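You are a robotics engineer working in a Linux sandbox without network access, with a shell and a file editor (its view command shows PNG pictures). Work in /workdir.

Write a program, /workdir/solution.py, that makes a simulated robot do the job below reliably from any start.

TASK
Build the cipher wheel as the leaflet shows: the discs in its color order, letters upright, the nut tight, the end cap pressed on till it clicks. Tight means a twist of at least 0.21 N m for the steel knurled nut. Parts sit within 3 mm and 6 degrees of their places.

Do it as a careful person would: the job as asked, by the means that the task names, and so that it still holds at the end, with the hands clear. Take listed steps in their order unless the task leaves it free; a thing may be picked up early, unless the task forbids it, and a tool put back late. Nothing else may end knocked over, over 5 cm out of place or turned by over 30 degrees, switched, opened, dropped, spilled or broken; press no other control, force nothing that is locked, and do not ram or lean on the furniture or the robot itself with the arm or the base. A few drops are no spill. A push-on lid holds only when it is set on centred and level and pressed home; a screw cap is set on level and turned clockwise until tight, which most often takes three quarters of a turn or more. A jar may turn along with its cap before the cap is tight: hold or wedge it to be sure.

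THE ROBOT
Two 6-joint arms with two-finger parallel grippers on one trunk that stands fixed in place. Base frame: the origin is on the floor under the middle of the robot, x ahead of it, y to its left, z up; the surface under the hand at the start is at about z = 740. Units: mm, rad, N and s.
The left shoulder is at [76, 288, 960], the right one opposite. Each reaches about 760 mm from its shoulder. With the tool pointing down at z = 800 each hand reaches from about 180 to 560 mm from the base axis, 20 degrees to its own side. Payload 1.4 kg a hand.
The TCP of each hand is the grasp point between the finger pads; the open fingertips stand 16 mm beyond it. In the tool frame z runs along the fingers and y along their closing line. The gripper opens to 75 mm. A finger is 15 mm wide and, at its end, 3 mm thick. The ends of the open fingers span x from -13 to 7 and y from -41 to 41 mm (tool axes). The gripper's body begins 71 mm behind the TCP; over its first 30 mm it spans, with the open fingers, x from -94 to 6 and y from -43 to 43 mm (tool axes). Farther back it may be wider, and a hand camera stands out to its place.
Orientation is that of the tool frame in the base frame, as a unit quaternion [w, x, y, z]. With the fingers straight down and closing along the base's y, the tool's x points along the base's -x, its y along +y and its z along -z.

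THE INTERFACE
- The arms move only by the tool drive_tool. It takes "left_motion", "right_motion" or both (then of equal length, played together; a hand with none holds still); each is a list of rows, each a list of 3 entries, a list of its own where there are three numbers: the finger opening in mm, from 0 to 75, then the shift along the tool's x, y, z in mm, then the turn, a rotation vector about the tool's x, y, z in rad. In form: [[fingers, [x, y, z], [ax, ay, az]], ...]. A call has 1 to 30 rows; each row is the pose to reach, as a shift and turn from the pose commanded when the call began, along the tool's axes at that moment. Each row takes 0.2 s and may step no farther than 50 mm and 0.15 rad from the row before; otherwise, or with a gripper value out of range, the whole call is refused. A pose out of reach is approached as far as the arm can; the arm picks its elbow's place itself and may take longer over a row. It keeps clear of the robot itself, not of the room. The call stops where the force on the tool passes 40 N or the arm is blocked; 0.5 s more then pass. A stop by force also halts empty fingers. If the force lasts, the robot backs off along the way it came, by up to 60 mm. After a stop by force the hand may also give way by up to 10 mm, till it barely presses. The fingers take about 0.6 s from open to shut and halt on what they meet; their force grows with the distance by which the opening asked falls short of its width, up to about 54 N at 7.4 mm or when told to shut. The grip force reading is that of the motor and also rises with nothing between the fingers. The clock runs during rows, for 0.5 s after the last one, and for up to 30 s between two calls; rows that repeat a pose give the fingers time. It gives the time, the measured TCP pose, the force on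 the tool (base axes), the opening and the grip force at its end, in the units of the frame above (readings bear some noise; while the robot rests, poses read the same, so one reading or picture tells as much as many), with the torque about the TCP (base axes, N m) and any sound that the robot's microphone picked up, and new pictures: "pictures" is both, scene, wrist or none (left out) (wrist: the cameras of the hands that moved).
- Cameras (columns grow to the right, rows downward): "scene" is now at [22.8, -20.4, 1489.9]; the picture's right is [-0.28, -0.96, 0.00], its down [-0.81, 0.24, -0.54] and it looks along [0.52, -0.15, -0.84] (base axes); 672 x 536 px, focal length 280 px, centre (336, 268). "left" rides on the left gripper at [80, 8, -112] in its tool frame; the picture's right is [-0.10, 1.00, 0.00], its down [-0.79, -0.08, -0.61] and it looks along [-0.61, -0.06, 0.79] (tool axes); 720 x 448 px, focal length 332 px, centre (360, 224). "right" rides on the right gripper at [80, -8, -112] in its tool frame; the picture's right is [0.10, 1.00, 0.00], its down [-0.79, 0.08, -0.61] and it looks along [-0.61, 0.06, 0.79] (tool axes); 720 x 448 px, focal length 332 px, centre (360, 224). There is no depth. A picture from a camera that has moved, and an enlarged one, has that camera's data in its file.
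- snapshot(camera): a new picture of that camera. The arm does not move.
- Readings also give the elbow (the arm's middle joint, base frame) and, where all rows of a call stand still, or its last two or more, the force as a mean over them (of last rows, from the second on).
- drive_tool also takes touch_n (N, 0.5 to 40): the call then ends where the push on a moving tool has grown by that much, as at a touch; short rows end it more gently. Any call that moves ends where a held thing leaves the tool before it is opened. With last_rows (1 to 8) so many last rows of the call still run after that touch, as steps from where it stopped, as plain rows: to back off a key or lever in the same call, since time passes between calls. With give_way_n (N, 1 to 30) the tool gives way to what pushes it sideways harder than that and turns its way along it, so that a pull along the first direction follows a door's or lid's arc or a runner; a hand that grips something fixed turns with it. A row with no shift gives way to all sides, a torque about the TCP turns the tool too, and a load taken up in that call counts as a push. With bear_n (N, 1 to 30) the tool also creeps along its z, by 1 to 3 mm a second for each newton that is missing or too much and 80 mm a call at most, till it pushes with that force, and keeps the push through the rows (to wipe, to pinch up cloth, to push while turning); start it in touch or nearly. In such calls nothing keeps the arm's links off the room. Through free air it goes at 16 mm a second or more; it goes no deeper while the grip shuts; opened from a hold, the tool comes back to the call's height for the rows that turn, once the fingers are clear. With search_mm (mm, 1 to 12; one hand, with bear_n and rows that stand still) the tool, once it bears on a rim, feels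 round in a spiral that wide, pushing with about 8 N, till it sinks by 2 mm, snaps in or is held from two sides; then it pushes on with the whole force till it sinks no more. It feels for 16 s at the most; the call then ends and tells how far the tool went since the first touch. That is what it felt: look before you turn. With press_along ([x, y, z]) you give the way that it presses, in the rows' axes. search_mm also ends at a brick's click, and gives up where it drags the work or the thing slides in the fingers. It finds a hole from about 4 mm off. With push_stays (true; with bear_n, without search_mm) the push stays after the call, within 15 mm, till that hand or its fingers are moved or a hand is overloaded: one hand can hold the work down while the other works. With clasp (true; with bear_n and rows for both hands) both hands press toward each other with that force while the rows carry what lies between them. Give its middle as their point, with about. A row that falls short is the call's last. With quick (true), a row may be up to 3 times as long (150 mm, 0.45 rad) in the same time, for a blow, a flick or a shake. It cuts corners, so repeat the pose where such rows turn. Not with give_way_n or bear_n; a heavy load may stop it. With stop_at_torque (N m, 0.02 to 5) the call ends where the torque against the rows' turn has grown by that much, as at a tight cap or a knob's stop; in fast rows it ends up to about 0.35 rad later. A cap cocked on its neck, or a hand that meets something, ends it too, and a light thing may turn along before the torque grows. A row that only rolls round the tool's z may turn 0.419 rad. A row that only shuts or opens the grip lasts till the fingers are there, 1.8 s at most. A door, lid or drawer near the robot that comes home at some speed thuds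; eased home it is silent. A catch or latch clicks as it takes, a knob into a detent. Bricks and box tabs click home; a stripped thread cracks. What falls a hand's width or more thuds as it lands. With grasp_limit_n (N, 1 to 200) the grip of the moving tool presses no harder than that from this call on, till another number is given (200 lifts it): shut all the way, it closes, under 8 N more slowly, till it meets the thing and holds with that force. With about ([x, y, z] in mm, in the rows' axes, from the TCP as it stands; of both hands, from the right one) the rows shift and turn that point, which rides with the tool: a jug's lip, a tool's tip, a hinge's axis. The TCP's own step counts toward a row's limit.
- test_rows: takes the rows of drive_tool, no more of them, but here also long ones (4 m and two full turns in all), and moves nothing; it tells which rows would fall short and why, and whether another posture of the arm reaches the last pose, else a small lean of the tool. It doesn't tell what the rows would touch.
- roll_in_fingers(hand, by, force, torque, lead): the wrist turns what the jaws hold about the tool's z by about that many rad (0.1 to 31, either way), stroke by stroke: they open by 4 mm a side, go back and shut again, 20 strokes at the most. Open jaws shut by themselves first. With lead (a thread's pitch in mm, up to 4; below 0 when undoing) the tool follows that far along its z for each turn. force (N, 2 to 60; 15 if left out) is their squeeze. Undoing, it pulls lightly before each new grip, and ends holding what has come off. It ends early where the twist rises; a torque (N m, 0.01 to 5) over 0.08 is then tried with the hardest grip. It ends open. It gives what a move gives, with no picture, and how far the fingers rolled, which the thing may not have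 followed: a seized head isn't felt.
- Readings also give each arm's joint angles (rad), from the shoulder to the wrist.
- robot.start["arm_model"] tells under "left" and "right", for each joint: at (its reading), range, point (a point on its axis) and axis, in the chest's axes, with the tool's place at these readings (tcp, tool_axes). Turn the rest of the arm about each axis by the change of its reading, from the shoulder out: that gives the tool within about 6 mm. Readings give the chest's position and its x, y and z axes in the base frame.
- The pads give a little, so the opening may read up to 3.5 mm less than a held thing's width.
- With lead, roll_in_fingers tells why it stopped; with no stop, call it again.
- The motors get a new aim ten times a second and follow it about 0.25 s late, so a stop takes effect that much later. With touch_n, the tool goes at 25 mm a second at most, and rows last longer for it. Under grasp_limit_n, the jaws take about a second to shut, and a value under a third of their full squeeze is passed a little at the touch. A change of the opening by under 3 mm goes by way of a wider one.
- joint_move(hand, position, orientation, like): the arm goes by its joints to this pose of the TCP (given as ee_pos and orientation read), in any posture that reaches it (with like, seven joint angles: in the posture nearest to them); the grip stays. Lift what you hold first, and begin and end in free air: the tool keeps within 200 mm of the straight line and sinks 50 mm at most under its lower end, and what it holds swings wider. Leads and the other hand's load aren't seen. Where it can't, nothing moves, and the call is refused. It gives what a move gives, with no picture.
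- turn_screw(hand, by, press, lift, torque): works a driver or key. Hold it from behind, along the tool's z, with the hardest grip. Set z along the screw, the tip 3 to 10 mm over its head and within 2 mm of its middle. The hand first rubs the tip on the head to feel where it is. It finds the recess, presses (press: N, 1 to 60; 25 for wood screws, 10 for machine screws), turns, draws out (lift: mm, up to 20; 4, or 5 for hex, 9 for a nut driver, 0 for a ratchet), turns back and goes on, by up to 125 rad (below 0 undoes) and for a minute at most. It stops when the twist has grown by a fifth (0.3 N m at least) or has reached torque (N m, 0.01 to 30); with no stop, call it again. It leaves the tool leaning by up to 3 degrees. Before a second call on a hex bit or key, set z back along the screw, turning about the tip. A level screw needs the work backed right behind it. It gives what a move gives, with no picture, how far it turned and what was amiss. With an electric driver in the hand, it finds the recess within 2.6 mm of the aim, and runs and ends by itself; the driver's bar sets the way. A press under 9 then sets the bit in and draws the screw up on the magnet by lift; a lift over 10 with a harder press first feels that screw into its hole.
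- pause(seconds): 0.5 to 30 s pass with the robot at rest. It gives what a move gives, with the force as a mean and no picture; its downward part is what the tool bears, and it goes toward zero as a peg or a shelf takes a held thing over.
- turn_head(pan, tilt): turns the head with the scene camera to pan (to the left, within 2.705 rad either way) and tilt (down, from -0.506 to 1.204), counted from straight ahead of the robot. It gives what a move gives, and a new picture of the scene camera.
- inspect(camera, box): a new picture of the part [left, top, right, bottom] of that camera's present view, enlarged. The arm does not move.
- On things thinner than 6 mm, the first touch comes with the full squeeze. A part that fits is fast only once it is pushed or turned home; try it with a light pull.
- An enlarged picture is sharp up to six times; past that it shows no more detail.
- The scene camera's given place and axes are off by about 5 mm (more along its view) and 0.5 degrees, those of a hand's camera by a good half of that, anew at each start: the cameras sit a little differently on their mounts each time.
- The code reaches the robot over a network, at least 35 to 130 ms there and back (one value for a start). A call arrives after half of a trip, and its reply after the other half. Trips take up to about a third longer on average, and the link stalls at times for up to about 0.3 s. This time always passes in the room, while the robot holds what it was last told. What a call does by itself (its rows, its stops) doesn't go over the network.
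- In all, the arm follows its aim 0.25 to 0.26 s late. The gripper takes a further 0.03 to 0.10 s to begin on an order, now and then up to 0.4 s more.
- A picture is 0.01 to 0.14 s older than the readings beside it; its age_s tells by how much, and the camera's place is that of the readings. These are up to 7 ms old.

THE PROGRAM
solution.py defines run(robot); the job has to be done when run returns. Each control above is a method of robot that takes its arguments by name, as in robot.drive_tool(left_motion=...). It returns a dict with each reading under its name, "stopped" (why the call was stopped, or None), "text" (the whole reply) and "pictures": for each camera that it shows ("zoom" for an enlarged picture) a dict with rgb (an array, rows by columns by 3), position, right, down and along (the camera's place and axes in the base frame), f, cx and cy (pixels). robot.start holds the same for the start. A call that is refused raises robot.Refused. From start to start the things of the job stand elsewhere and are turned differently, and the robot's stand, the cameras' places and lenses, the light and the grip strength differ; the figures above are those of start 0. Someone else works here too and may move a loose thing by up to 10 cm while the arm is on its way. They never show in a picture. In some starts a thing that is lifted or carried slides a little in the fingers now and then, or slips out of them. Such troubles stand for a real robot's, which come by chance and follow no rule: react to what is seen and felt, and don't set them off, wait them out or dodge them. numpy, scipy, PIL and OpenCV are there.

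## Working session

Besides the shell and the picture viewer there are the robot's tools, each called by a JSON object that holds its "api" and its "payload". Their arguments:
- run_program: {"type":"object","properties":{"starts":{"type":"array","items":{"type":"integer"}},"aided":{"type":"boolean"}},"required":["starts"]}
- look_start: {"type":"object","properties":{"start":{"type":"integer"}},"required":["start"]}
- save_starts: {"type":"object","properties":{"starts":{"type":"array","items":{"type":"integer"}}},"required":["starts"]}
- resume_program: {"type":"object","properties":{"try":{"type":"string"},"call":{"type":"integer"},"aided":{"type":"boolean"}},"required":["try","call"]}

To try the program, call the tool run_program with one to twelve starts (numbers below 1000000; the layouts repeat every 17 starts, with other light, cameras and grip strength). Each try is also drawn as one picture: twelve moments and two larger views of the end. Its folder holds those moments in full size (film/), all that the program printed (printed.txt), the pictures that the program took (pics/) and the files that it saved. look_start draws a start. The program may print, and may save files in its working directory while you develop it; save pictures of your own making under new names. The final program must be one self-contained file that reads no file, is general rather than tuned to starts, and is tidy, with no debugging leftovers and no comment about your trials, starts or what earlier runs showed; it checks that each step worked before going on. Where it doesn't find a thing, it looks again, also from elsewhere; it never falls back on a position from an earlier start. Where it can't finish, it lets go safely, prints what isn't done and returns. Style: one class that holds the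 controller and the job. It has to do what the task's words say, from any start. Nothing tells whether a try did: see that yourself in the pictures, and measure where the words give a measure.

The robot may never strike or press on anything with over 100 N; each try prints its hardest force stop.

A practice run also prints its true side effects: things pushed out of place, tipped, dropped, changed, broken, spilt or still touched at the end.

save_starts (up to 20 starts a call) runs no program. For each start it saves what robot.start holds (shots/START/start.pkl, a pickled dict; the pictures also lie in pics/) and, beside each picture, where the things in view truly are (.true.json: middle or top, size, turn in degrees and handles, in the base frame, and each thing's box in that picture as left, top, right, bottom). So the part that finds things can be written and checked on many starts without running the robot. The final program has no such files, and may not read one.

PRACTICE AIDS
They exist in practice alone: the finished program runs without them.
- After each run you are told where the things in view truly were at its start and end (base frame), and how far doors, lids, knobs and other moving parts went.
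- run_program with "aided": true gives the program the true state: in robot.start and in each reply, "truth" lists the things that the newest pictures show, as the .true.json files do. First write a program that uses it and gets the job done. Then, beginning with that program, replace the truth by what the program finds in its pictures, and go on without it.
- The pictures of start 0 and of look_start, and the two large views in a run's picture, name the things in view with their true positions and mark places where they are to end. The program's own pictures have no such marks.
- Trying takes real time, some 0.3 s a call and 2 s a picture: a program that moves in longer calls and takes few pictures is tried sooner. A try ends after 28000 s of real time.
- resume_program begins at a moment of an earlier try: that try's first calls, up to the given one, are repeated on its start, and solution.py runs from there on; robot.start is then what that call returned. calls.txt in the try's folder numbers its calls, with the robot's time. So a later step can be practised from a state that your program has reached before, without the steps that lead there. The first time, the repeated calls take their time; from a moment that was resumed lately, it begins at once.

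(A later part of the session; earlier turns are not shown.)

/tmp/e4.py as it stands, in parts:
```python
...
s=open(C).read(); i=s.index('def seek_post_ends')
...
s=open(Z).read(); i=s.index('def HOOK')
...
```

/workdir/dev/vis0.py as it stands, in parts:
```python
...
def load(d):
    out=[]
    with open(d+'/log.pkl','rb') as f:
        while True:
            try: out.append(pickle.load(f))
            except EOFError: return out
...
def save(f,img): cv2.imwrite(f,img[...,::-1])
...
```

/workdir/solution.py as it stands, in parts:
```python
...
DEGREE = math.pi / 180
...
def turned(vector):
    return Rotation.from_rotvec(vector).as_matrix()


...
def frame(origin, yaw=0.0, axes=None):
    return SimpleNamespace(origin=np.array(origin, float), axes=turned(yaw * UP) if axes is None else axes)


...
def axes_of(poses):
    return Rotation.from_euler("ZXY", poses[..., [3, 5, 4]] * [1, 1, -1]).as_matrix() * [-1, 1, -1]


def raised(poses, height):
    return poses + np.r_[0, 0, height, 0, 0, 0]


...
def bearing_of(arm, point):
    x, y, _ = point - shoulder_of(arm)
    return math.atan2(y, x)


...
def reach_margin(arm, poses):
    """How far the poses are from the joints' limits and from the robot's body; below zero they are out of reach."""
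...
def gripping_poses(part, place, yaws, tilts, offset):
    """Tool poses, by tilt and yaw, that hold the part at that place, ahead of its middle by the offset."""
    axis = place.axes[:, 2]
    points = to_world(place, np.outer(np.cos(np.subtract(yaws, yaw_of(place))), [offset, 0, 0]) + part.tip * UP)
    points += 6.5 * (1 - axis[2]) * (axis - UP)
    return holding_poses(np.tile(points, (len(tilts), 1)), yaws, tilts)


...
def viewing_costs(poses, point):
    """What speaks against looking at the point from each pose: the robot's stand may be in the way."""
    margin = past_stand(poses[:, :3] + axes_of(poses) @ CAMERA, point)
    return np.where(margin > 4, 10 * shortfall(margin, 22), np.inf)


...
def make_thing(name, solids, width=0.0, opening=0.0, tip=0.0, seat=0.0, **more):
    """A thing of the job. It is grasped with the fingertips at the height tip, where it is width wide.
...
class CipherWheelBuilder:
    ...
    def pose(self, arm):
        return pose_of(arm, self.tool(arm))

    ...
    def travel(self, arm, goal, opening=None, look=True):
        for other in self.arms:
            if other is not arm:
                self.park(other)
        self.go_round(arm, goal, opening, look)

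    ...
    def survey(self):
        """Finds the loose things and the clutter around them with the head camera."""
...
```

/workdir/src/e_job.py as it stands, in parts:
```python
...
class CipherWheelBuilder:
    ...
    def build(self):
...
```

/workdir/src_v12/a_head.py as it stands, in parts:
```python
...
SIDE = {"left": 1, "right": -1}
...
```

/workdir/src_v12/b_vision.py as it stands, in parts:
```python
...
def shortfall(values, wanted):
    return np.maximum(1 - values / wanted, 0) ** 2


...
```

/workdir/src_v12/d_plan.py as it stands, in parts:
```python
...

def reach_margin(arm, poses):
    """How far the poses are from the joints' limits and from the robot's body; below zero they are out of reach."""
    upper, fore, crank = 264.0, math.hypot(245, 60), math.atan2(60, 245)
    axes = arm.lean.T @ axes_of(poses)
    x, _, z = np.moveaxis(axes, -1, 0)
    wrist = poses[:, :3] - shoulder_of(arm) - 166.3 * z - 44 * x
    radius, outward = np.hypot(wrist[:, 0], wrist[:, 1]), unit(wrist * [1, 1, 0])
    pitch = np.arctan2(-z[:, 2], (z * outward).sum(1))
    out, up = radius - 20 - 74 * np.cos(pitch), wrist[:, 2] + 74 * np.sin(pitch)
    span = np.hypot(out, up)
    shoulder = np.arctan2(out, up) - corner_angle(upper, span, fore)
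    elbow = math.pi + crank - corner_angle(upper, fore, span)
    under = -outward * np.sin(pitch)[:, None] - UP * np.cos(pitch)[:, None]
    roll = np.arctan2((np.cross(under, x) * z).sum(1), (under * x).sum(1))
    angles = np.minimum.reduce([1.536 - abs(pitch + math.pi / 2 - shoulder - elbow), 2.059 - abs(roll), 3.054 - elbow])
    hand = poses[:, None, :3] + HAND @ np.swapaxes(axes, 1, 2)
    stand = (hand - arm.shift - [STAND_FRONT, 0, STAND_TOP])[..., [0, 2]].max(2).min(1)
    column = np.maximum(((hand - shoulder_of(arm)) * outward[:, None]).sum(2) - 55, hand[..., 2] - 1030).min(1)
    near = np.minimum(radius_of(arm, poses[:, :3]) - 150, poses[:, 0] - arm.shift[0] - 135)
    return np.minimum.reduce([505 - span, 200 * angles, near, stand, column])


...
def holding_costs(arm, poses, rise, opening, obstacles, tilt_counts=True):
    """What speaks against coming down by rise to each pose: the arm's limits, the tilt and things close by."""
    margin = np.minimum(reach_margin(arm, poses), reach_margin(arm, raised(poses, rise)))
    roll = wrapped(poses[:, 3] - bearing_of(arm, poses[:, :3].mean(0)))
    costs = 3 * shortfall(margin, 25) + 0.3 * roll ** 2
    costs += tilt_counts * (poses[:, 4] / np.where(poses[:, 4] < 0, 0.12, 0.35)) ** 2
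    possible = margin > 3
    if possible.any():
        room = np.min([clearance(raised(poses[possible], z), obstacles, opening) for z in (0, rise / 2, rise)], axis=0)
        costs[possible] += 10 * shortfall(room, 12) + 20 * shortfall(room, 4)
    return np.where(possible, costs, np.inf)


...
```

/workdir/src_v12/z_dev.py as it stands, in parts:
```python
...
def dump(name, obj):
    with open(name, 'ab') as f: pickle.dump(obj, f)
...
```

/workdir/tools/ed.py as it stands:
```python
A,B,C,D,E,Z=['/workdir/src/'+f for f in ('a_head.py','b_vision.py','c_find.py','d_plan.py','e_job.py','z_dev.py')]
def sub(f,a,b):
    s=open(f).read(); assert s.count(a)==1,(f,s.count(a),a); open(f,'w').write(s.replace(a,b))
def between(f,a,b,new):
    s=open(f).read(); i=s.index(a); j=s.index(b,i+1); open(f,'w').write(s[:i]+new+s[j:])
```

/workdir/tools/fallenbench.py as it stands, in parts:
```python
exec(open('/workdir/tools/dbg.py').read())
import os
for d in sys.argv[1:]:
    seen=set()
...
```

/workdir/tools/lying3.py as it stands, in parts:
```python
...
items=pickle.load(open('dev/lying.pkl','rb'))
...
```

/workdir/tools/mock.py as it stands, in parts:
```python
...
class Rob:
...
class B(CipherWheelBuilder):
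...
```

View /workdir/view/p1.png

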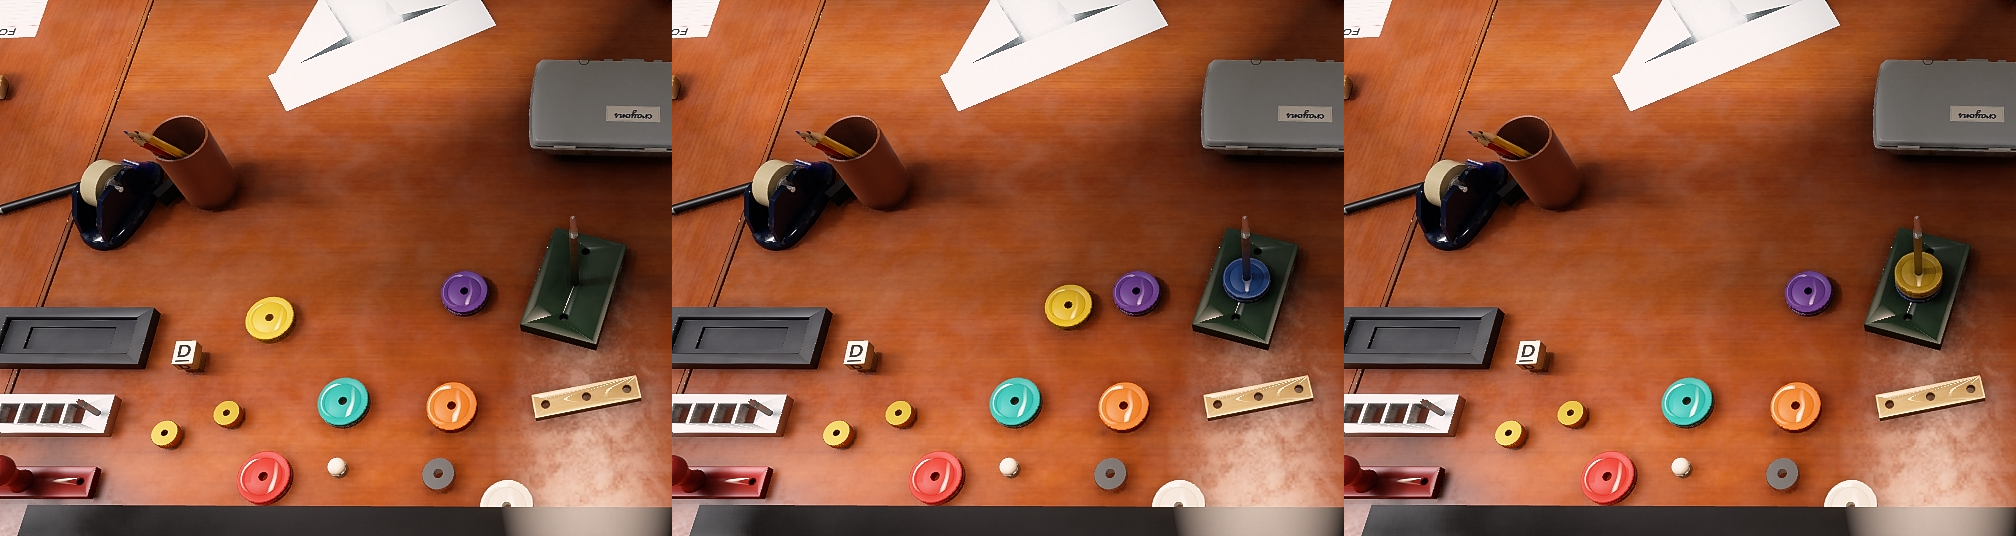

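```bash
cd /workdir && ls dev tools | tr '\n' ' '; echo; grep -h "    lean " runs/0[23]*/log.txt runs/040*/log.txt | python3 -c "
import sys,re,numpy as np
a=np.array([[float(x) for x in re.findall(r'-?\d+\.\d*',l.split('lean')[1])] for l in sys.stdin])
np.set_printoptions(precision=1,suppress=True)
print(len(a)); print(a.mean(0),a.std(0)); print(np.percentile(a,[1,5,50,95,99],axis=0))
np.save('dev/errors.npy',a)"
cat > tools/near.py <<'E'
import sys, numpy as np, importlib.util, math
from types import SimpleNamespace as N
sp=importlib.util.spec_from_file_location('s','/workdir/solution.py'); S=importlib.util.module_from_spec(sp); sp.loader.exec_module(S)
a=np.load('/workdir/dev/errors.npy')
part=S.make_thing('d',[S.DISC],47,66,2.5,0)
for p in ([215,298],[188,73],[223,128],[231,96],[238,-113]):
    out=[]
    for e in a:
        arm=N(side=1 if p[1]>0 else -1,lean=S.turned(np.radians(e[:3])),shift=e[3:])
        place=S.frame([*p,740.]); b=S.bearing_of(arm,place.origin)
        poses=S.gripping_poses(part,place,b+S.TURNS,S.TILTS,0)
        m=np.minimum(S.reach_margin(arm,poses),S.reach_margin(arm,S.raised(poses,44)))
        v=S.viewing_costs(S.raised(poses,44),place.origin+12*S.UP)
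        out.append((m.max(),m[v<np.inf].max()))
    out=np.array(out); print(p,np.percentile(out,[0,2,10,50],axis=0).T.round(1).tolist(),(out[:,1]<=3).mean())
E
python3 tools/near.py
```

```text
dev: base.py body.npy body2.pkl colours.pkl e1.py e2.py e3.py e4.py e4lib.py e5.py e6.py e7.py e8.py lying.pkl res_bands-p.pkl res_base-near.pkl res_base-p.pkl res_base.pkl res_col-2-p.pkl res_col-3-p.pkl res_col-4-p.pkl res_col-5-p.pkl res_col-p.pkl res_new-near.pkl res_new-p.pkl seat.pkl seat2.pkl var_bands.py var_col.py vis0.py  tools: around.py axle.py bench.py bias.py body.py body2.py body3.py body4.py body5.py capbench.py cl.py col.py colours.py colours2.py colours3.py crop.py crop2.py d1.py dbg.py dims.py ed.py f1.py f2.py f3.py fallenbench.py footbench.py h1.py headbench.py held.py kin0.py layouts.py leafbench.py leafhit.py lg.sh lint.py loc.py lying.py lying2.py lying3.py mkbench.py mock.py mont.py neg.py nutjolt.py over.py p1.py p2.py p3.py postfit.py rank.py raw.py replay.py resurvey.py rng.sh s1.py seatbench.py seatbench2.py seatbench3.py seatshow.py sec.sh selw.py showbench.py slide.py slips.py surv.py swing.py swungbench.py t1.py t2.py t3.py track.py tw.py 
248
[ 0.1  0.1 -0.1 -0.4 -1.  -1. ] [ 2.5  1.5  1.9 10.7  9.9  2. ]
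[[ -6.1  -3.1  -4.1 -50.  -24.8  -6.5]
 [ -5.7  -2.1  -2.9 -10.5 -15.8  -4.8]
 [ -0.1   0.2   0.1   0.8  -0.9  -1. ]
 [  3.8   2.5   2.7   9.7  12.3   2.1]
 [  4.1   3.7   4.6  18.2  17.2   4.5]]
[215, 298] [[-13.7, -7.6, 0.9, 7.6], [-13.7, -7.6, 0.9, 7.6]] 0.1774193548387097
[188, 73] [[-12.2, -5.9, 3.4, 10.3], [-13.4, -7.2, 2.3, 9.3]] 0.13306451612903225
[223, 128] [[23.7, 29.7, 36.9, 42.7], [23.7, 29.7, 36.9, 42.7]] 0.0
[231, 96] [[29.1, 36.5, 42.2, 45.3], [29.1, 36.5, 42.2, 45.3]] 0.0
[238, -113] [[38.1, 41.1, 42.9, 45.8], [38.1, 41.1, 42.9, 45.8]] 0.0
```

```bash
cd /workdir && grep -l test_rows dev/*.py tools/*.py; for f in $(grep -l test_rows dev/e*.py); do echo "## $f"; head -c 1500 $f; done; cat mk.sh
```

```text
#!/bin/bash
# mk.sh dev [built] | final
cd /workdir
if [ "$1" = final ]; then cat src/[a-y]_*.py > solution.py; else cat src/[a-z]_*.py > solution.py; echo "BUILT = ${2:-0}" >> solution.py; fi
python3 -m py_compile solution.py && wc -l solution.py
```

```bash
cd /workdir && cat > dev/e9.py <<'E'


import pickle
def run(robot):
    b = CipherWheelBuilder(robot); arm = b.arms[0]; b.survey()
    b.travel(arm, np.r_[260, 230, 860, -0.3, 0, 0], 66, look=False)
    start = b.pose(arm); axes = axes_of(start); out = []
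    for y, xs in ((298, range(165, 216, 10)), (73, range(155, 196, 10))):
      for x in xs:
        place = frame([x, y, 740.]); bearing = bearing_of(arm, place.origin)
        for tilt in (-20, -10, 0):
            for roll in (-90, -45, 0, 45, 90):
                p = gripping_poses(b.discs[0], place, [bearing + roll * DEGREE], [tilt * DEGREE], 0)[0]
                chunk = np.array([raised(p, 44), p])
                turns = Rotation.from_matrix(axes.T @ axes_of(chunk)).as_rotvec()
                rows = [[66., s.tolist(), t.tolist()] for s, t in zip((chunk - start)[:, :3] @ axes, turns)]
                try: text = robot.test_rows(left_motion=rows)['text']
                except robot.Refused as e: text = 'REFUSED ' + str(e)
                out.append((x, y, tilt, roll, float(reach_margin(arm, chunk).min()), text))
    pickle.dump(out, open('probe.pkl', 'wb'))
E
cat src/[a-y]_*.py dev/e9.py > solution.py
```

```text
(no output)
```

{"api": "run_program", "payload": {"starts": [216], "aided": true}}

```text
start 216: the program ran to its end; ended at 44 s after 172 calls; force stops 0; side effects: none; picture: runs/042_start216/film.png
truly, at the start (base frame, mm): green iron foot middle [414.0, 14.0, 810.0], turned -16.0 degrees; blue cipher disc middle [257.0, -117.0, 746.0], turned 67.0 degrees; yellow cipher disc middle [377.0, 323.0, 746.0], turned -19.0 degrees; red cipher disc middle [215.0, 298.0, 746.0], turned -163.0 degrees; white cipher disc middle [188.0, 73.0, 746.0], turned 162.0 degrees; purple cipher disc middle [408.0, 128.0, 746.0], turned -118.0 degrees; orange cipher disc middle [284.0, 131.0, 746.0], turned 18.0 degrees; teal cipher disc middle [288.0, 236.0, 746.0], turned 99.0 degrees; brass post middle [398.0, -118.0, 799.0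], turned 80.0 degrees; brass post middle [390.0, -165.0, 799.0], turned 80.0 degrees; maple bridge middle [294.0, 2.0, 745.0], turned 102.0 degrees; steel knurled nut middle [217.0, 137.0, 747.0], turned 92.0 degrees; white end cap middle [224.0, 232.0, 750.0], turned -16.0 degrees; post holder middle [394.0, -141.0, 748.0], turned -100.0 degrees; brass thumb nut middle [275.0, 344.0, 747.0], turned 90.0 degrees; letter block middle [330.0, 390.0, 756.0], turned -87.0 degrees
truly, at the end (base frame, mm): green iron foot middle [414.0, 14.0, 810.0], turned -16.0 degrees; blue cipher disc middle [257.0, -117.0, 746.0], turned 67.0 degrees; yellow cipher disc middle [377.0, 323.0, 746.0], turned -19.0 degrees; red cipher disc middle [215.0, 298.0, 746.0], turned -163.0 degrees; white cipher disc middle [188.0, 73.0, 746.0], turned 162.0 degrees; purple cipher disc middle [408.0, 128.0, 746.0], turned -118.0 degrees; orange cipher disc middle [284.0, 131.0, 746.0], turned 18.0 degrees; teal cipher disc middle [288.0, 236.0, 746.0], turned 99.0 degrees; brass post middle [398.0, -118.0, 799.0], turned 80.0 degrees; brass post middle [390.0, -165.0, 799.0], turned 80.0 degrees; maple bridge middle [294.0, 2.0, 745.0], turned 102.0 degrees; steel knurled nut middle [217.0, 137.0, 747.0], turned 92.0 degrees; white end cap middle [224.0, 232.0, 750.0], turned -16.0 degrees; brass thumb nut middle [275.0, 344.0, 747.0], turned 90.0 degrees; brass thumb nut middle [255.0, 398.0, 747.0], turned 90.0 degrees; letter block middle [330.0, 390.0, 756.0], turned -87.0 degrees
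```

```bash
cd /workdir && cp solution_v12.py solution.py && python3 - <<'E'
import pickle,re,collections
o=pickle.load(open('runs/042_start216/probe.pkl','rb'))
kinds={}
for x,y,t,r,m,text in o:
    k=re.sub(r'-?\d+\.?\d*','N',text)[:260]; kinds.setdefault(k,(len(kinds),text))
for k,(i,t) in kinds.items(): print(i,t[:330].replace('\n',' | '))
last=None
for x,y,t,r,m,text in o:
    if (x,y)!=last: print('\n',x,y,end=': '); last=(x,y)
    if r==-90: print(' |',end='')
    print(' %d(%3.0f)'%(kinds[re.sub(r'-?\d+\.?\d*','N',text)[:260]][0],m),end='')
E
```

```text
0 left hand would fall short: row 1, 2 (row 1: the arm would meet the robot's body; short by 55.0 mm and 0.576 rad; no clear posture reaches the last pose from here)
1 left hand would fall short: row 1, 2 (row 1: the arm would meet the robot's body; short by 39.0 mm and 0.122 rad; another posture of the arm reaches the last pose)
2 left hand would fall short: row 1, 2 (row 1: the arm would meet the robot's body; short by 66.0 mm and 0.157 rad; no clear posture reaches the last pose from here; it does with the tool turned by [-0.175, 0.192, 0.035] rad about the base axes)
3 left hand would fall short: row 1 (row 1: the arm would meet the robot's body; short by 14.0 mm and 0.052 rad; another posture of the arm reaches the last pose)
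4 every row is in reach

 165 298:  | 0(-66) 0(-44) 1(-43) 0(-44) 0(-64) | 0(-66) 0(-53) 2(-45) 0(-53) 0(-64) | 0(-66) 0(-66) 2(-64) 0(-66) 0(-64)
 175 298:  | 0(-57) 2(-34) 3(-33) 2(-34) 0(-54) | 0(-56) 0(-43) 2(-35) 0(-43) 0(-54) | 0(-56) 0(-55) 2(-54) 0(-55) 0(-54)
 185 298:  | 0(-47) 2(-24) 4(-23) 2(-24) 0(-44) | 0(-47) 2(-32) 1(-25) 2(-32) 0(-44) | 0(-46) 2(-45) 2(-44) 2(-45) 0(-44)
 195 298:  | 2(-37) 4(-14) 4(-13) 4(-14) 2(-34) | 2(-37) 2(-22) 1(-15) 2(-22) 2(-34) | 2(-36) 2(-34) 2(-34) 2(-34) 2(-34)
 205 298:  | 2(-27) 4( -4) 4( -3) 4( -4) 2(-24) | 2(-26) 4(-11) 4( -5) 4(-11) 2(-24) | 2(-26) 2(-24) 2(-24) 2(-24) 2(-24)
 215 298:  | 2(-16) 4(  6) 4(  7) 4(  6) 2(-14) | 2(-16) 4( -1) 4(  5) 4( -1) 2(-14) | 2(-16) 4(-13) 3(-14) 4(-13) 2(-14)
 155 73:  | 0(-90) 0(-90) 0(-66) 2(-37) 2(-37) | 0(-79) 0(-79) 0(-68) 0(-37) 0(-37) | 0(-70) 0(-70) 0(-70) 0(-43) 0(-43)
 165 73:  | 0(-89) 0(-84) 0(-55) 2(-25) 2(-28) | 0(-79) 0(-79) 0(-58) 2(-25) 0(-29) | 0(-70) 0(-70) 0(-61) 0(-31) 0(-35)
 175 73:  | 0(-80) 0(-73) 0(-44) 3(-14) 2(-19) | 0(-77) 0(-72) 0(-47) 2(-13) 2(-21) | 0(-70) 0(-70) 0(-50) 2(-19) 0(-27)
 185 73:  | 0(-71) 0(-66) 2(-33) 4( -3) 3(-10) | 0(-68) 0(-60) 0(-36) 4( -2) 2(-13) | 0(-63) 0(-59) 0(-40) 2( -7) 2(-19)
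 195 73:  | 0(-66) 0(-61) 2(-22) 4(  8) 4( -2) | 0(-58) 0(-49) 2(-25) 4(  9) 4( -5) | 0(-54) 0(-47) 2(-29) 4(  0) 2(-10)
```

```bash
cd /workdir && python3 - <<'E'
exec(open('tools/ed.py').read())
sub(D,'''def reach_margin(arm, poses):
    """How far the poses are from the joints' limits and from the robot's body; below zero they are out of reach."""
''','''def reach_margin(arm, poses, snug=False):
    """How far the poses are from the joints' limits and from the robot's body; below zero they are out of reach.

    The body gets a wide berth, unless the margin is to be snug.
    """
''')
sub(D,'''    return np.minimum.reduce([505 - span, 200 * angles, near, stand, column])
''','''    body = np.minimum(stand, column)
    return np.minimum.reduce([505 - span, 200 * angles, body + 18 if snug else np.minimum(body, near)])
''')
sub(D,'''    margin = np.minimum(reach_margin(arm, poses), reach_margin(arm, raised(poses, rise)))
''','''    margin, utmost = (np.minimum(reach_margin(arm, poses, snug), reach_margin(arm, raised(poses, rise), snug))
                      for snug in (False, True))
''')
sub(D,'''    costs = 3 * shortfall(margin, 25) + 0.3 * roll ** 2
''','''    costs = 3 * shortfall(margin, 25) + (margin < 3) * (20 + 40 * shortfall(utmost, 25)) + 0.3 * roll ** 2
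''')
sub(D,"    possible = margin > 3\n","    possible = utmost > 3\n")
E
./mk.sh final; cat tools/mock.py | head -70
```

```text
2015 solution.py
"""Kinematic dry run of the planner on the true layouts."""
exec(open('/workdir/tools/dbg.py').read())
np.set_printoptions(precision=0)
def layout(i):
    out=[];on=False
    for l in open('/workdir/view/layouts.txt'):
        if l.startswith('=='): on=int(l.split()[1])==i;continue
        if on:
            name=l[:l.index('[')].strip();p=l.replace('[','|').replace(']','|').split('|')
            out.append((name,np.array(eval(p[1])),np.array(eval(p[3])),float(p[4].split()[0])))
    return out
class Rob:
    Refused=KeyError
    def __init__(s,i):
        d=[d for d in sorted([d[:-5] for d in glob.glob('/workdir/runs/0*/pics')]) if int(d.split('start')[-1])%17==i][-1];s.files=[f for f in sorted(glob.glob(d+'/pics/*.png')) if '/000' not in f];s.start=dict(load(d)[0][2],pictures={});s.el=next(r for n,nm,r,k in load(d) if nm=='turn_head');s.s={k:v for k,v in s.start.items() if k!='pictures'};s.s['pictures']={};s.t=0;s.worst=(99,99);s.width=0;s.calls=0;s.pics=0
    def pic(s):
        f=s.files.pop(0);j=json.load(open(f[:-3]+'json'));j['rgb']=cv2.imread(f)[...,::-1].copy();return dict(s.s,pictures={f.split('_')[-1][:-4]:j})
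    def turn_head(s,**k): return dict(s.pic(),left_elbow=s.el['left_elbow'],right_elbow=s.el['right_elbow'])
    inspect=turn_head
    def drive_tool(s,pictures,about=(0,0,0),**kw):
        h='left' if 'left_motion' in kw else 'right';rows=kw[h+'_motion'];assert len(rows)<=30
        p=np.array(s.s[h+'_ee_pos']);R=qm(s.s[h+'_orientation']);arm=[a for a in s.b.arms if a.name==h][0]
        last=(p,R);P=[]
        for g,d,w in rows:
            R2=R@turned(w);p2=p+R@(np.array(d)+about)-R2@about
            roll=abs(np.array(w)[:2]).max()<1e-9
            assert np.linalg.norm(p2-last[0])<=50 and Rotation.from_matrix(last[1].T@R2).magnitude()<=(.419 if roll else .15),(p2-last[0],w)
            last=(p2,R2);P.append(pose_of(arm,frame(p2+arm.shift,axes=arm.lean@R2)))
        P=np.array(P);m=reach_margin(arm,P).min()
        c=clearance(P,s.b.obstacles(),arm.held.width if arm.held else max(g,arm.opening),arm.held.solids if arm.held else (),arm.grip).min() if s.routing else 99
        if m<0 or c<(8 if 'post' not in s.step else 3):
            O=s.b.obstacles();args=(arm.held.width if arm.held else max(g,arm.opening),arm.held.solids if arm.held else (),arm.grip)
            k=clearance(P,O,*args).argmin();O=O[np.linalg.norm(O-P[k,:3],axis=1)<260];o=O[np.argmin([clearance(P[k:k+1],q[None],*args)[0] for q in O])]
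            s.notes.append('%s m%.0f c%.0f row %d/%d at %s obs %s'%(s.step,m,c,k,len(P),P[k]*[1,1,1,57,57,57],o))
        q=Rotation.from_matrix(R2).as_quat();s.t+=len(rows)*.2+.5;s.calls+=1;s.pics+=pictures!='none'
        s.s=dict(s.s);s.s.update({h+'_ee_pos':list(p2),h+'_orientation':[q[3],*q[:3]],h+'_finger_gap':max(g,s.width if g==0 else 0),'stopped':None,'heard':'snap','left_moment':[0,0,.4],'right_moment':[0,0,.4]})
        if 'stop_at_torque' in kw and s.b.nut_height<114.2: s.s['stopped']='torque'
        return s.s
class B(CipherWheelBuilder):
    def survey(s):
        if s.table is None: super().survey()
        for a in s.arms: s.park(a)
    def sight(s,*a,**k): return SimpleNamespace()
    def measure_errors(s,arm):
        s.travel(arm,s.viewpoint(arm,s.foot.place.origin),75);return np.eye(3),np.zeros(3)
    def go_round(s,*a):
        s.robot.routing=True;super().go_round(*a);s.robot.routing=False
    def grasp(s,arm,part,pl): s.robot.width=part.width;super().grasp(arm,part,pl)
    def feel_down(s,arm,depth,force,look=False):
        if arm.held:
            o=s.held_place(arm).origin;floor=arm.held.seat if s.foot.place and np.linalg.norm((o-s.foot.place.origin)[:2])<45 else 0
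            room=o[2]-TABLE-floor
        else: room=tip_height(s.pose(arm))
        super().feel_down(arm,min(depth,room),force,look);return room<depth
    def add(s,part): s.robot.step=part.name;super().add(part)
    def take(s,part,pl):
        last=[]
        def p2(): last.append(pl());return last[-1]
        a=super().take(part,p2);r=last[-1]
        if r: s.out.append('%s:%s%d/%.0f'%(part.name[:3],r.arm.name[0].upper(),round(r.take[4]/DEGREE),r.cost))
        return a
    def hand_view(s,*a): return None
    def glance(s,*a): pass
    def right_post(s,arm):
        s.out.append('swivel');s.swivel(arm);arm.grasp=arm.grip;s.out.append('u%.0f'%np.degrees(s.upright_tilt(arm)))
    def plan_site(s):
        r=super().plan_site();s.out.append('site %s->%s'%(s.foot.place.origin[:2],r[0].origin[:2]));return r
    def plan_strokes(s):
        s.robot.step='turn';r=super().plan_strokes();s.out.append('turn %s%d %d'%(r.arm.name[0],round(r.tilt/DEGREE),np.degrees(r.first-r.last)));return r
def showing(*a): return 1
```

```bash
cd /workdir && tail -n +71 tools/mock.py; head -12 tools/dbg.py | cut -c1-200; nproc; python3 -c "
import numpy as np; a=np.load('dev/errors.npy'); np.set_printoptions(precision=1,suppress=True); print(a[abs(a[:,3:5]).max(1)>17])"
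```

```text
def shown_colour(*a): return 1
for i in map(int,sys.argv[1:] if __name__=='__main__' else []):
    r=Rob(i);b=B(r);r.b=b;b.out=[];r.notes=[];r.step='ready';r.routing=False;t=time.time()
    b.build()
    print(i,'sim %.0f calls %d pics %d cpu %.0f'%(r.t,r.calls,r.pics,time.time()-t),' '.join(b.out),r.notes,flush=True)
import sys,pickle,glob,json,time,numpy as np,cv2,math
np.set_printoptions(precision=2,suppress=True,linewidth=170)
for f in sorted(glob.glob('/workdir/src/[a-y]_*.py')): exec(compile(open(f).read(),f,'exec'))
def load(d):
    out=[]
    with open(d+'/log.pkl','rb') as f:
        while True:
            try: out.append(pickle.load(f))
            except EOFError: return out
def canvas(view,scale=2):
    im=(view.rgb*255).astype(np.uint8)
    return cv2.resize(im,None,fx=scale,fy=scale,interpolation=cv2.INTER_CUBIC)
2
[[ -1.6   1.9  -6.  -46.6   8.8  -0.2]
 [ -3.8   1.9 -10.7 -68.1   2.2  -3.7]
 [ -4.2   1.6   1.5  19.5  -7.2  -5.6]
 [ -2.9   3.7   1.3   6.9 -21.3  -1. ]
 [  3.    1.2   1.   22.   -1.1   4.2]
 [ -2.7   1.5  -1.9  17.9  -6.4  -3.5]
 [ -6.   -2.   -0.8  -9.9 -21.3  -2.2]
 [ -6.   -1.9   0.   -4.9 -25.1  -1.5]
 [ -6.   -1.8  -0.   -4.3 -24.3  -1.5]
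 [ -6.1  -1.9   0.1  -4.6 -24.5  -1.6]
 [ -0.9  -0.   -1.9 -45.1  55.5   0.6]
 [  2.7  -1.8  -4.4 -53.1  62.2   0.7]
 [ -6.1  -1.9  -0.1  -4.5 -24.8  -1.4]
 [ -6.   -1.9   0.1  -4.6 -24.8  -1.2]
 [ -5.7  -1.2  -0.1  -3.1 -25.7  -1.5]
 [ -0.3  -0.2   0.9   5.2 -18.4  -0.9]
 [ -1.5  -0.2   2.6  18.4  -5.6   0.3]
 [ -2.4   3.6   0.1   9.8 -18.   -1.8]
 [ -6.   -1.8   0.   -4.2 -24.3  -1.5]
 [  4.    2.4  -0.    1.3  18.5  -6.3]
 [ -6.1  -1.9   0.   -4.9 -24.6  -1.4]
 [  0.6   2.   -0.1 -39.8  -1.8  -0.2]
 [ -0.3   0.2  -3.5 -82.6  -8.2  -0.5]]
```

```bash
cd /workdir && python3 - <<'E'
s=open('tools/mock.py').read()
s=s.replace("if int(d.split('start')[-1])%17==i][-1]","if int(d.split('start')[-1])%17==i and os.path.exists(d+'/log.pkl')][-1]").replace('np.set_printoptions(precision=0)','import os\nnp.set_printoptions(precision=0)')
s=s.replace("return np.eye(3),np.zeros(3)","return s.errors[arm.name]")
s=s[:s.index("for i in map(int,sys.argv")]+'''for n in map(int,sys.argv[1:] if __name__=='__main__' else []):
    i=n%17;g=np.random.default_rng(n);k=n>=17
    r=Rob(i);b=B(r);r.b=b;b.out=[];r.notes=[];r.step='ready';r.routing=False;t=time.time()
    b.errors={h:(turned(np.radians(g.normal(size=3)*[3,2,2.3]*k)),g.normal(size=3)*[11,12,2]*k) for h in SIDE}
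    b.build()
    print(n,i,[e[1] for e in b.errors.values()],'sim %.0f cpu %.0f'%(r.t,time.time()-t),' '.join(b.out),r.notes,flush=True)
'''
open('tools/mock.py','w').write(s)
E
export OMP_NUM_THREADS=1 OPENBLAS_NUM_THREADS=1
(timeout 560 python3 tools/mock.py $(seq 17 50) > /tmp/m1.txt 2>&1 &) ; timeout 560 python3 tools/mock.py $(seq 51 84) > /tmp/m2.txt 2>&1; grep -c sim /tmp/m1.txt /tmp/m2.txt; grep -h -A1 "Trying\|Not done\|Error" /tmp/m1.txt /tmp/m2.txt | cut -c1-300 | head -30
```

```text
/tmp/m1.txt:34
/tmp/m2.txt:33
```

```bash
cd /workdir && cat /tmp/m1.txt /tmp/m2.txt | grep " sim " | python3 -c "
import sys,re
for l in sys.stdin:
    hi=[m for m in re.findall(r'\w+:[LR]-?\d+/\d+',l) if int(m.split('/')[1])>22]
    notes=re.findall(r\"'([a-z ]+ m-?\d+ c-?\d+) row\",l)
    bad=[n for n in notes if int(re.search(r' m(-?\d+)',n).group(1))<-5 or int(re.search(r' c(-?\d+)',n).group(1))<0]
    if hi or bad: print(l[:l.index('sim')].replace('array',''),hi,bad[:4])
" | cut -c1-260 | sort -k2 -n
```

```text
78 10 [([-12.,   9.,  -1.]), ([-5.,  6.,  2.])]  [] ['first post m7 c-1']
29 12 [([-2.,  1., -0.]), ([-7., -4., -2.])]  ['whi:L-25/32'] []
46 12 [([  8., -14.,  -3.]), ([ 6.,  4., -1.])]  ['red:L-15/36', 'whi:R-25/33'] []
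63 12 [([-1., 15.,  2.]), ([27., 11.,  3.])]  ['whi:L-25/32'] []
80 12 [([-13., -14.,   5.]), ([  3., -11.,  -2.])]  ['whi:L-20/25'] []
```

```bash
cd /workdir && export OMP_NUM_THREADS=1 OPENBLAS_NUM_THREADS=1
(timeout 500 python3 tools/mock.py $(seq 97 17 300) > /tmp/m1.txt 2>&1 &) ; timeout 500 python3 tools/mock.py $(seq 301 17 500) > /tmp/m2.txt 2>&1; sleep 20; cat /tmp/m1.txt /tmp/m2.txt | grep -v "is built" | python3 -c "
import sys,re
for l in sys.stdin:
    if ' sim ' not in l: print(l.strip()); continue
    hi=[m for m in re.findall(r'\w+:[LR]-?\d+/\d+',l) if int(m.split('/')[1])>22]
    notes=re.findall(r\"'([a-z ]+ m-?\d+ c-?\d+) row\",l)
    bad=[n for n in notes if int(re.search(r' m(-?\d+)',n).group(1))<-5 or int(re.search(r' c(-?\d+)',n).group(1))<0]
    print(l[:l.index('sim')].replace('array',''),hi,bad[:2])
" | cut -c1-200; ./mk.sh dev
```

```text
97 12 [([-11., -15.,  -2.]), ([-15.,  13.,  -1.])]  ['whi:R-20/26'] []
114 12 [([10., 14.,  0.]), ([-7., -5.,  0.])]  ['red:L-15/34', 'whi:R35/46'] ['white disc m-7 c99', 'white disc m-7 c99']
131 12 [([-5., 24.,  2.]), ([ 1.,  5., -3.])]  ['whi:L-25/32'] []
148 12 [([ 6.,  2., -2.]), ([ -4., -12.,   4.])]  ['red:L-10/32', 'whi:R40/47'] ['white disc m-7 c99', 'white disc m-7 c99']
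165 12 [([-8., 15., -1.]), ([ 9., -1.,  3.])]  ['whi:L-25/32'] []
182 12 [([ 6., -8.,  1.]), ([  8., -21.,  -0.])]  ['red:L-15/34', 'whi:L-25/54'] []
199 12 [([-0., -6., -2.]), ([  6., -19.,   1.])]  ['whi:L-25/32'] []
216 12 [([11.,  7., -3.]), ([ 9., 25.,  2.])]  ['red:L-20/43', 'whi:R-25/55'] []
233 12 [([15., -4.,  2.]), ([-14.,   1.,   2.])]  ['red:R35/36', 'whi:R-20/26'] []
250 12 [([-23.,   3.,   2.]), ([-15.,  -3.,   0.])]  [] []
267 12 [([ 3.,  5., -0.]), ([ -5., -12.,  -4.])]  ['whi:L-25/33'] []
284 12 [([ 6., 17.,  0.]), ([-8.,  9.,  3.])]  ['red:L-10/36', 'whi:L-25/33'] []
301 12 [([-11.,  -1.,  -4.]), ([-9., -4., -1.])]  ['whi:L-20/25'] []
318 12 [([12., 16.,  2.]), ([ 9., 10., -3.])]  ['red:L-15/39', 'whi:R-25/57'] []
335 12 [([-0., 15., -2.]), ([15., -6., -2.])]  ['whi:L-25/33'] []
352 12 [([ -5., -18.,  -0.]), ([-12.,   9.,   1.])]  ['whi:R-20/27'] []
369 12 [([-7.,  3.,  1.]), ([21., 10., -6.])]  ['whi:L-25/32'] []
386 12 [([-4., -4.,  1.]), ([-8., 12., -1.])]  ['whi:L-25/31'] []
403 12 [([ 3., 11.,  2.]), ([-3., 17., -4.])]  ['whi:R-25/32'] []
420 12 [([-4.,  4.,  0.]), ([-5., 13., -1.])]  ['whi:R-25/32'] []
437 12 [([  8., -25.,   4.]), ([ -6., -12.,   0.])]  ['red:L-10/32', 'whi:R-25/32'] []
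454 12 [([  3., -11.,  -1.]), ([ 5., 26., -1.])]  ['red:L-10/31', 'whi:R-25/33'] []
471 12 [([ 5.,  5., -1.]), ([-14.,  -5.,   1.])]  ['red:L-10/36', 'whi:L-25/33'] []
488 12 [([ 16., -20.,  -0.]), ([11., -6., -0.])]  ['red:L-15/38', 'whi:R-25/60'] ['red disc m-10 c18', 'red disc m-10 c99']
2164 solution.py
```

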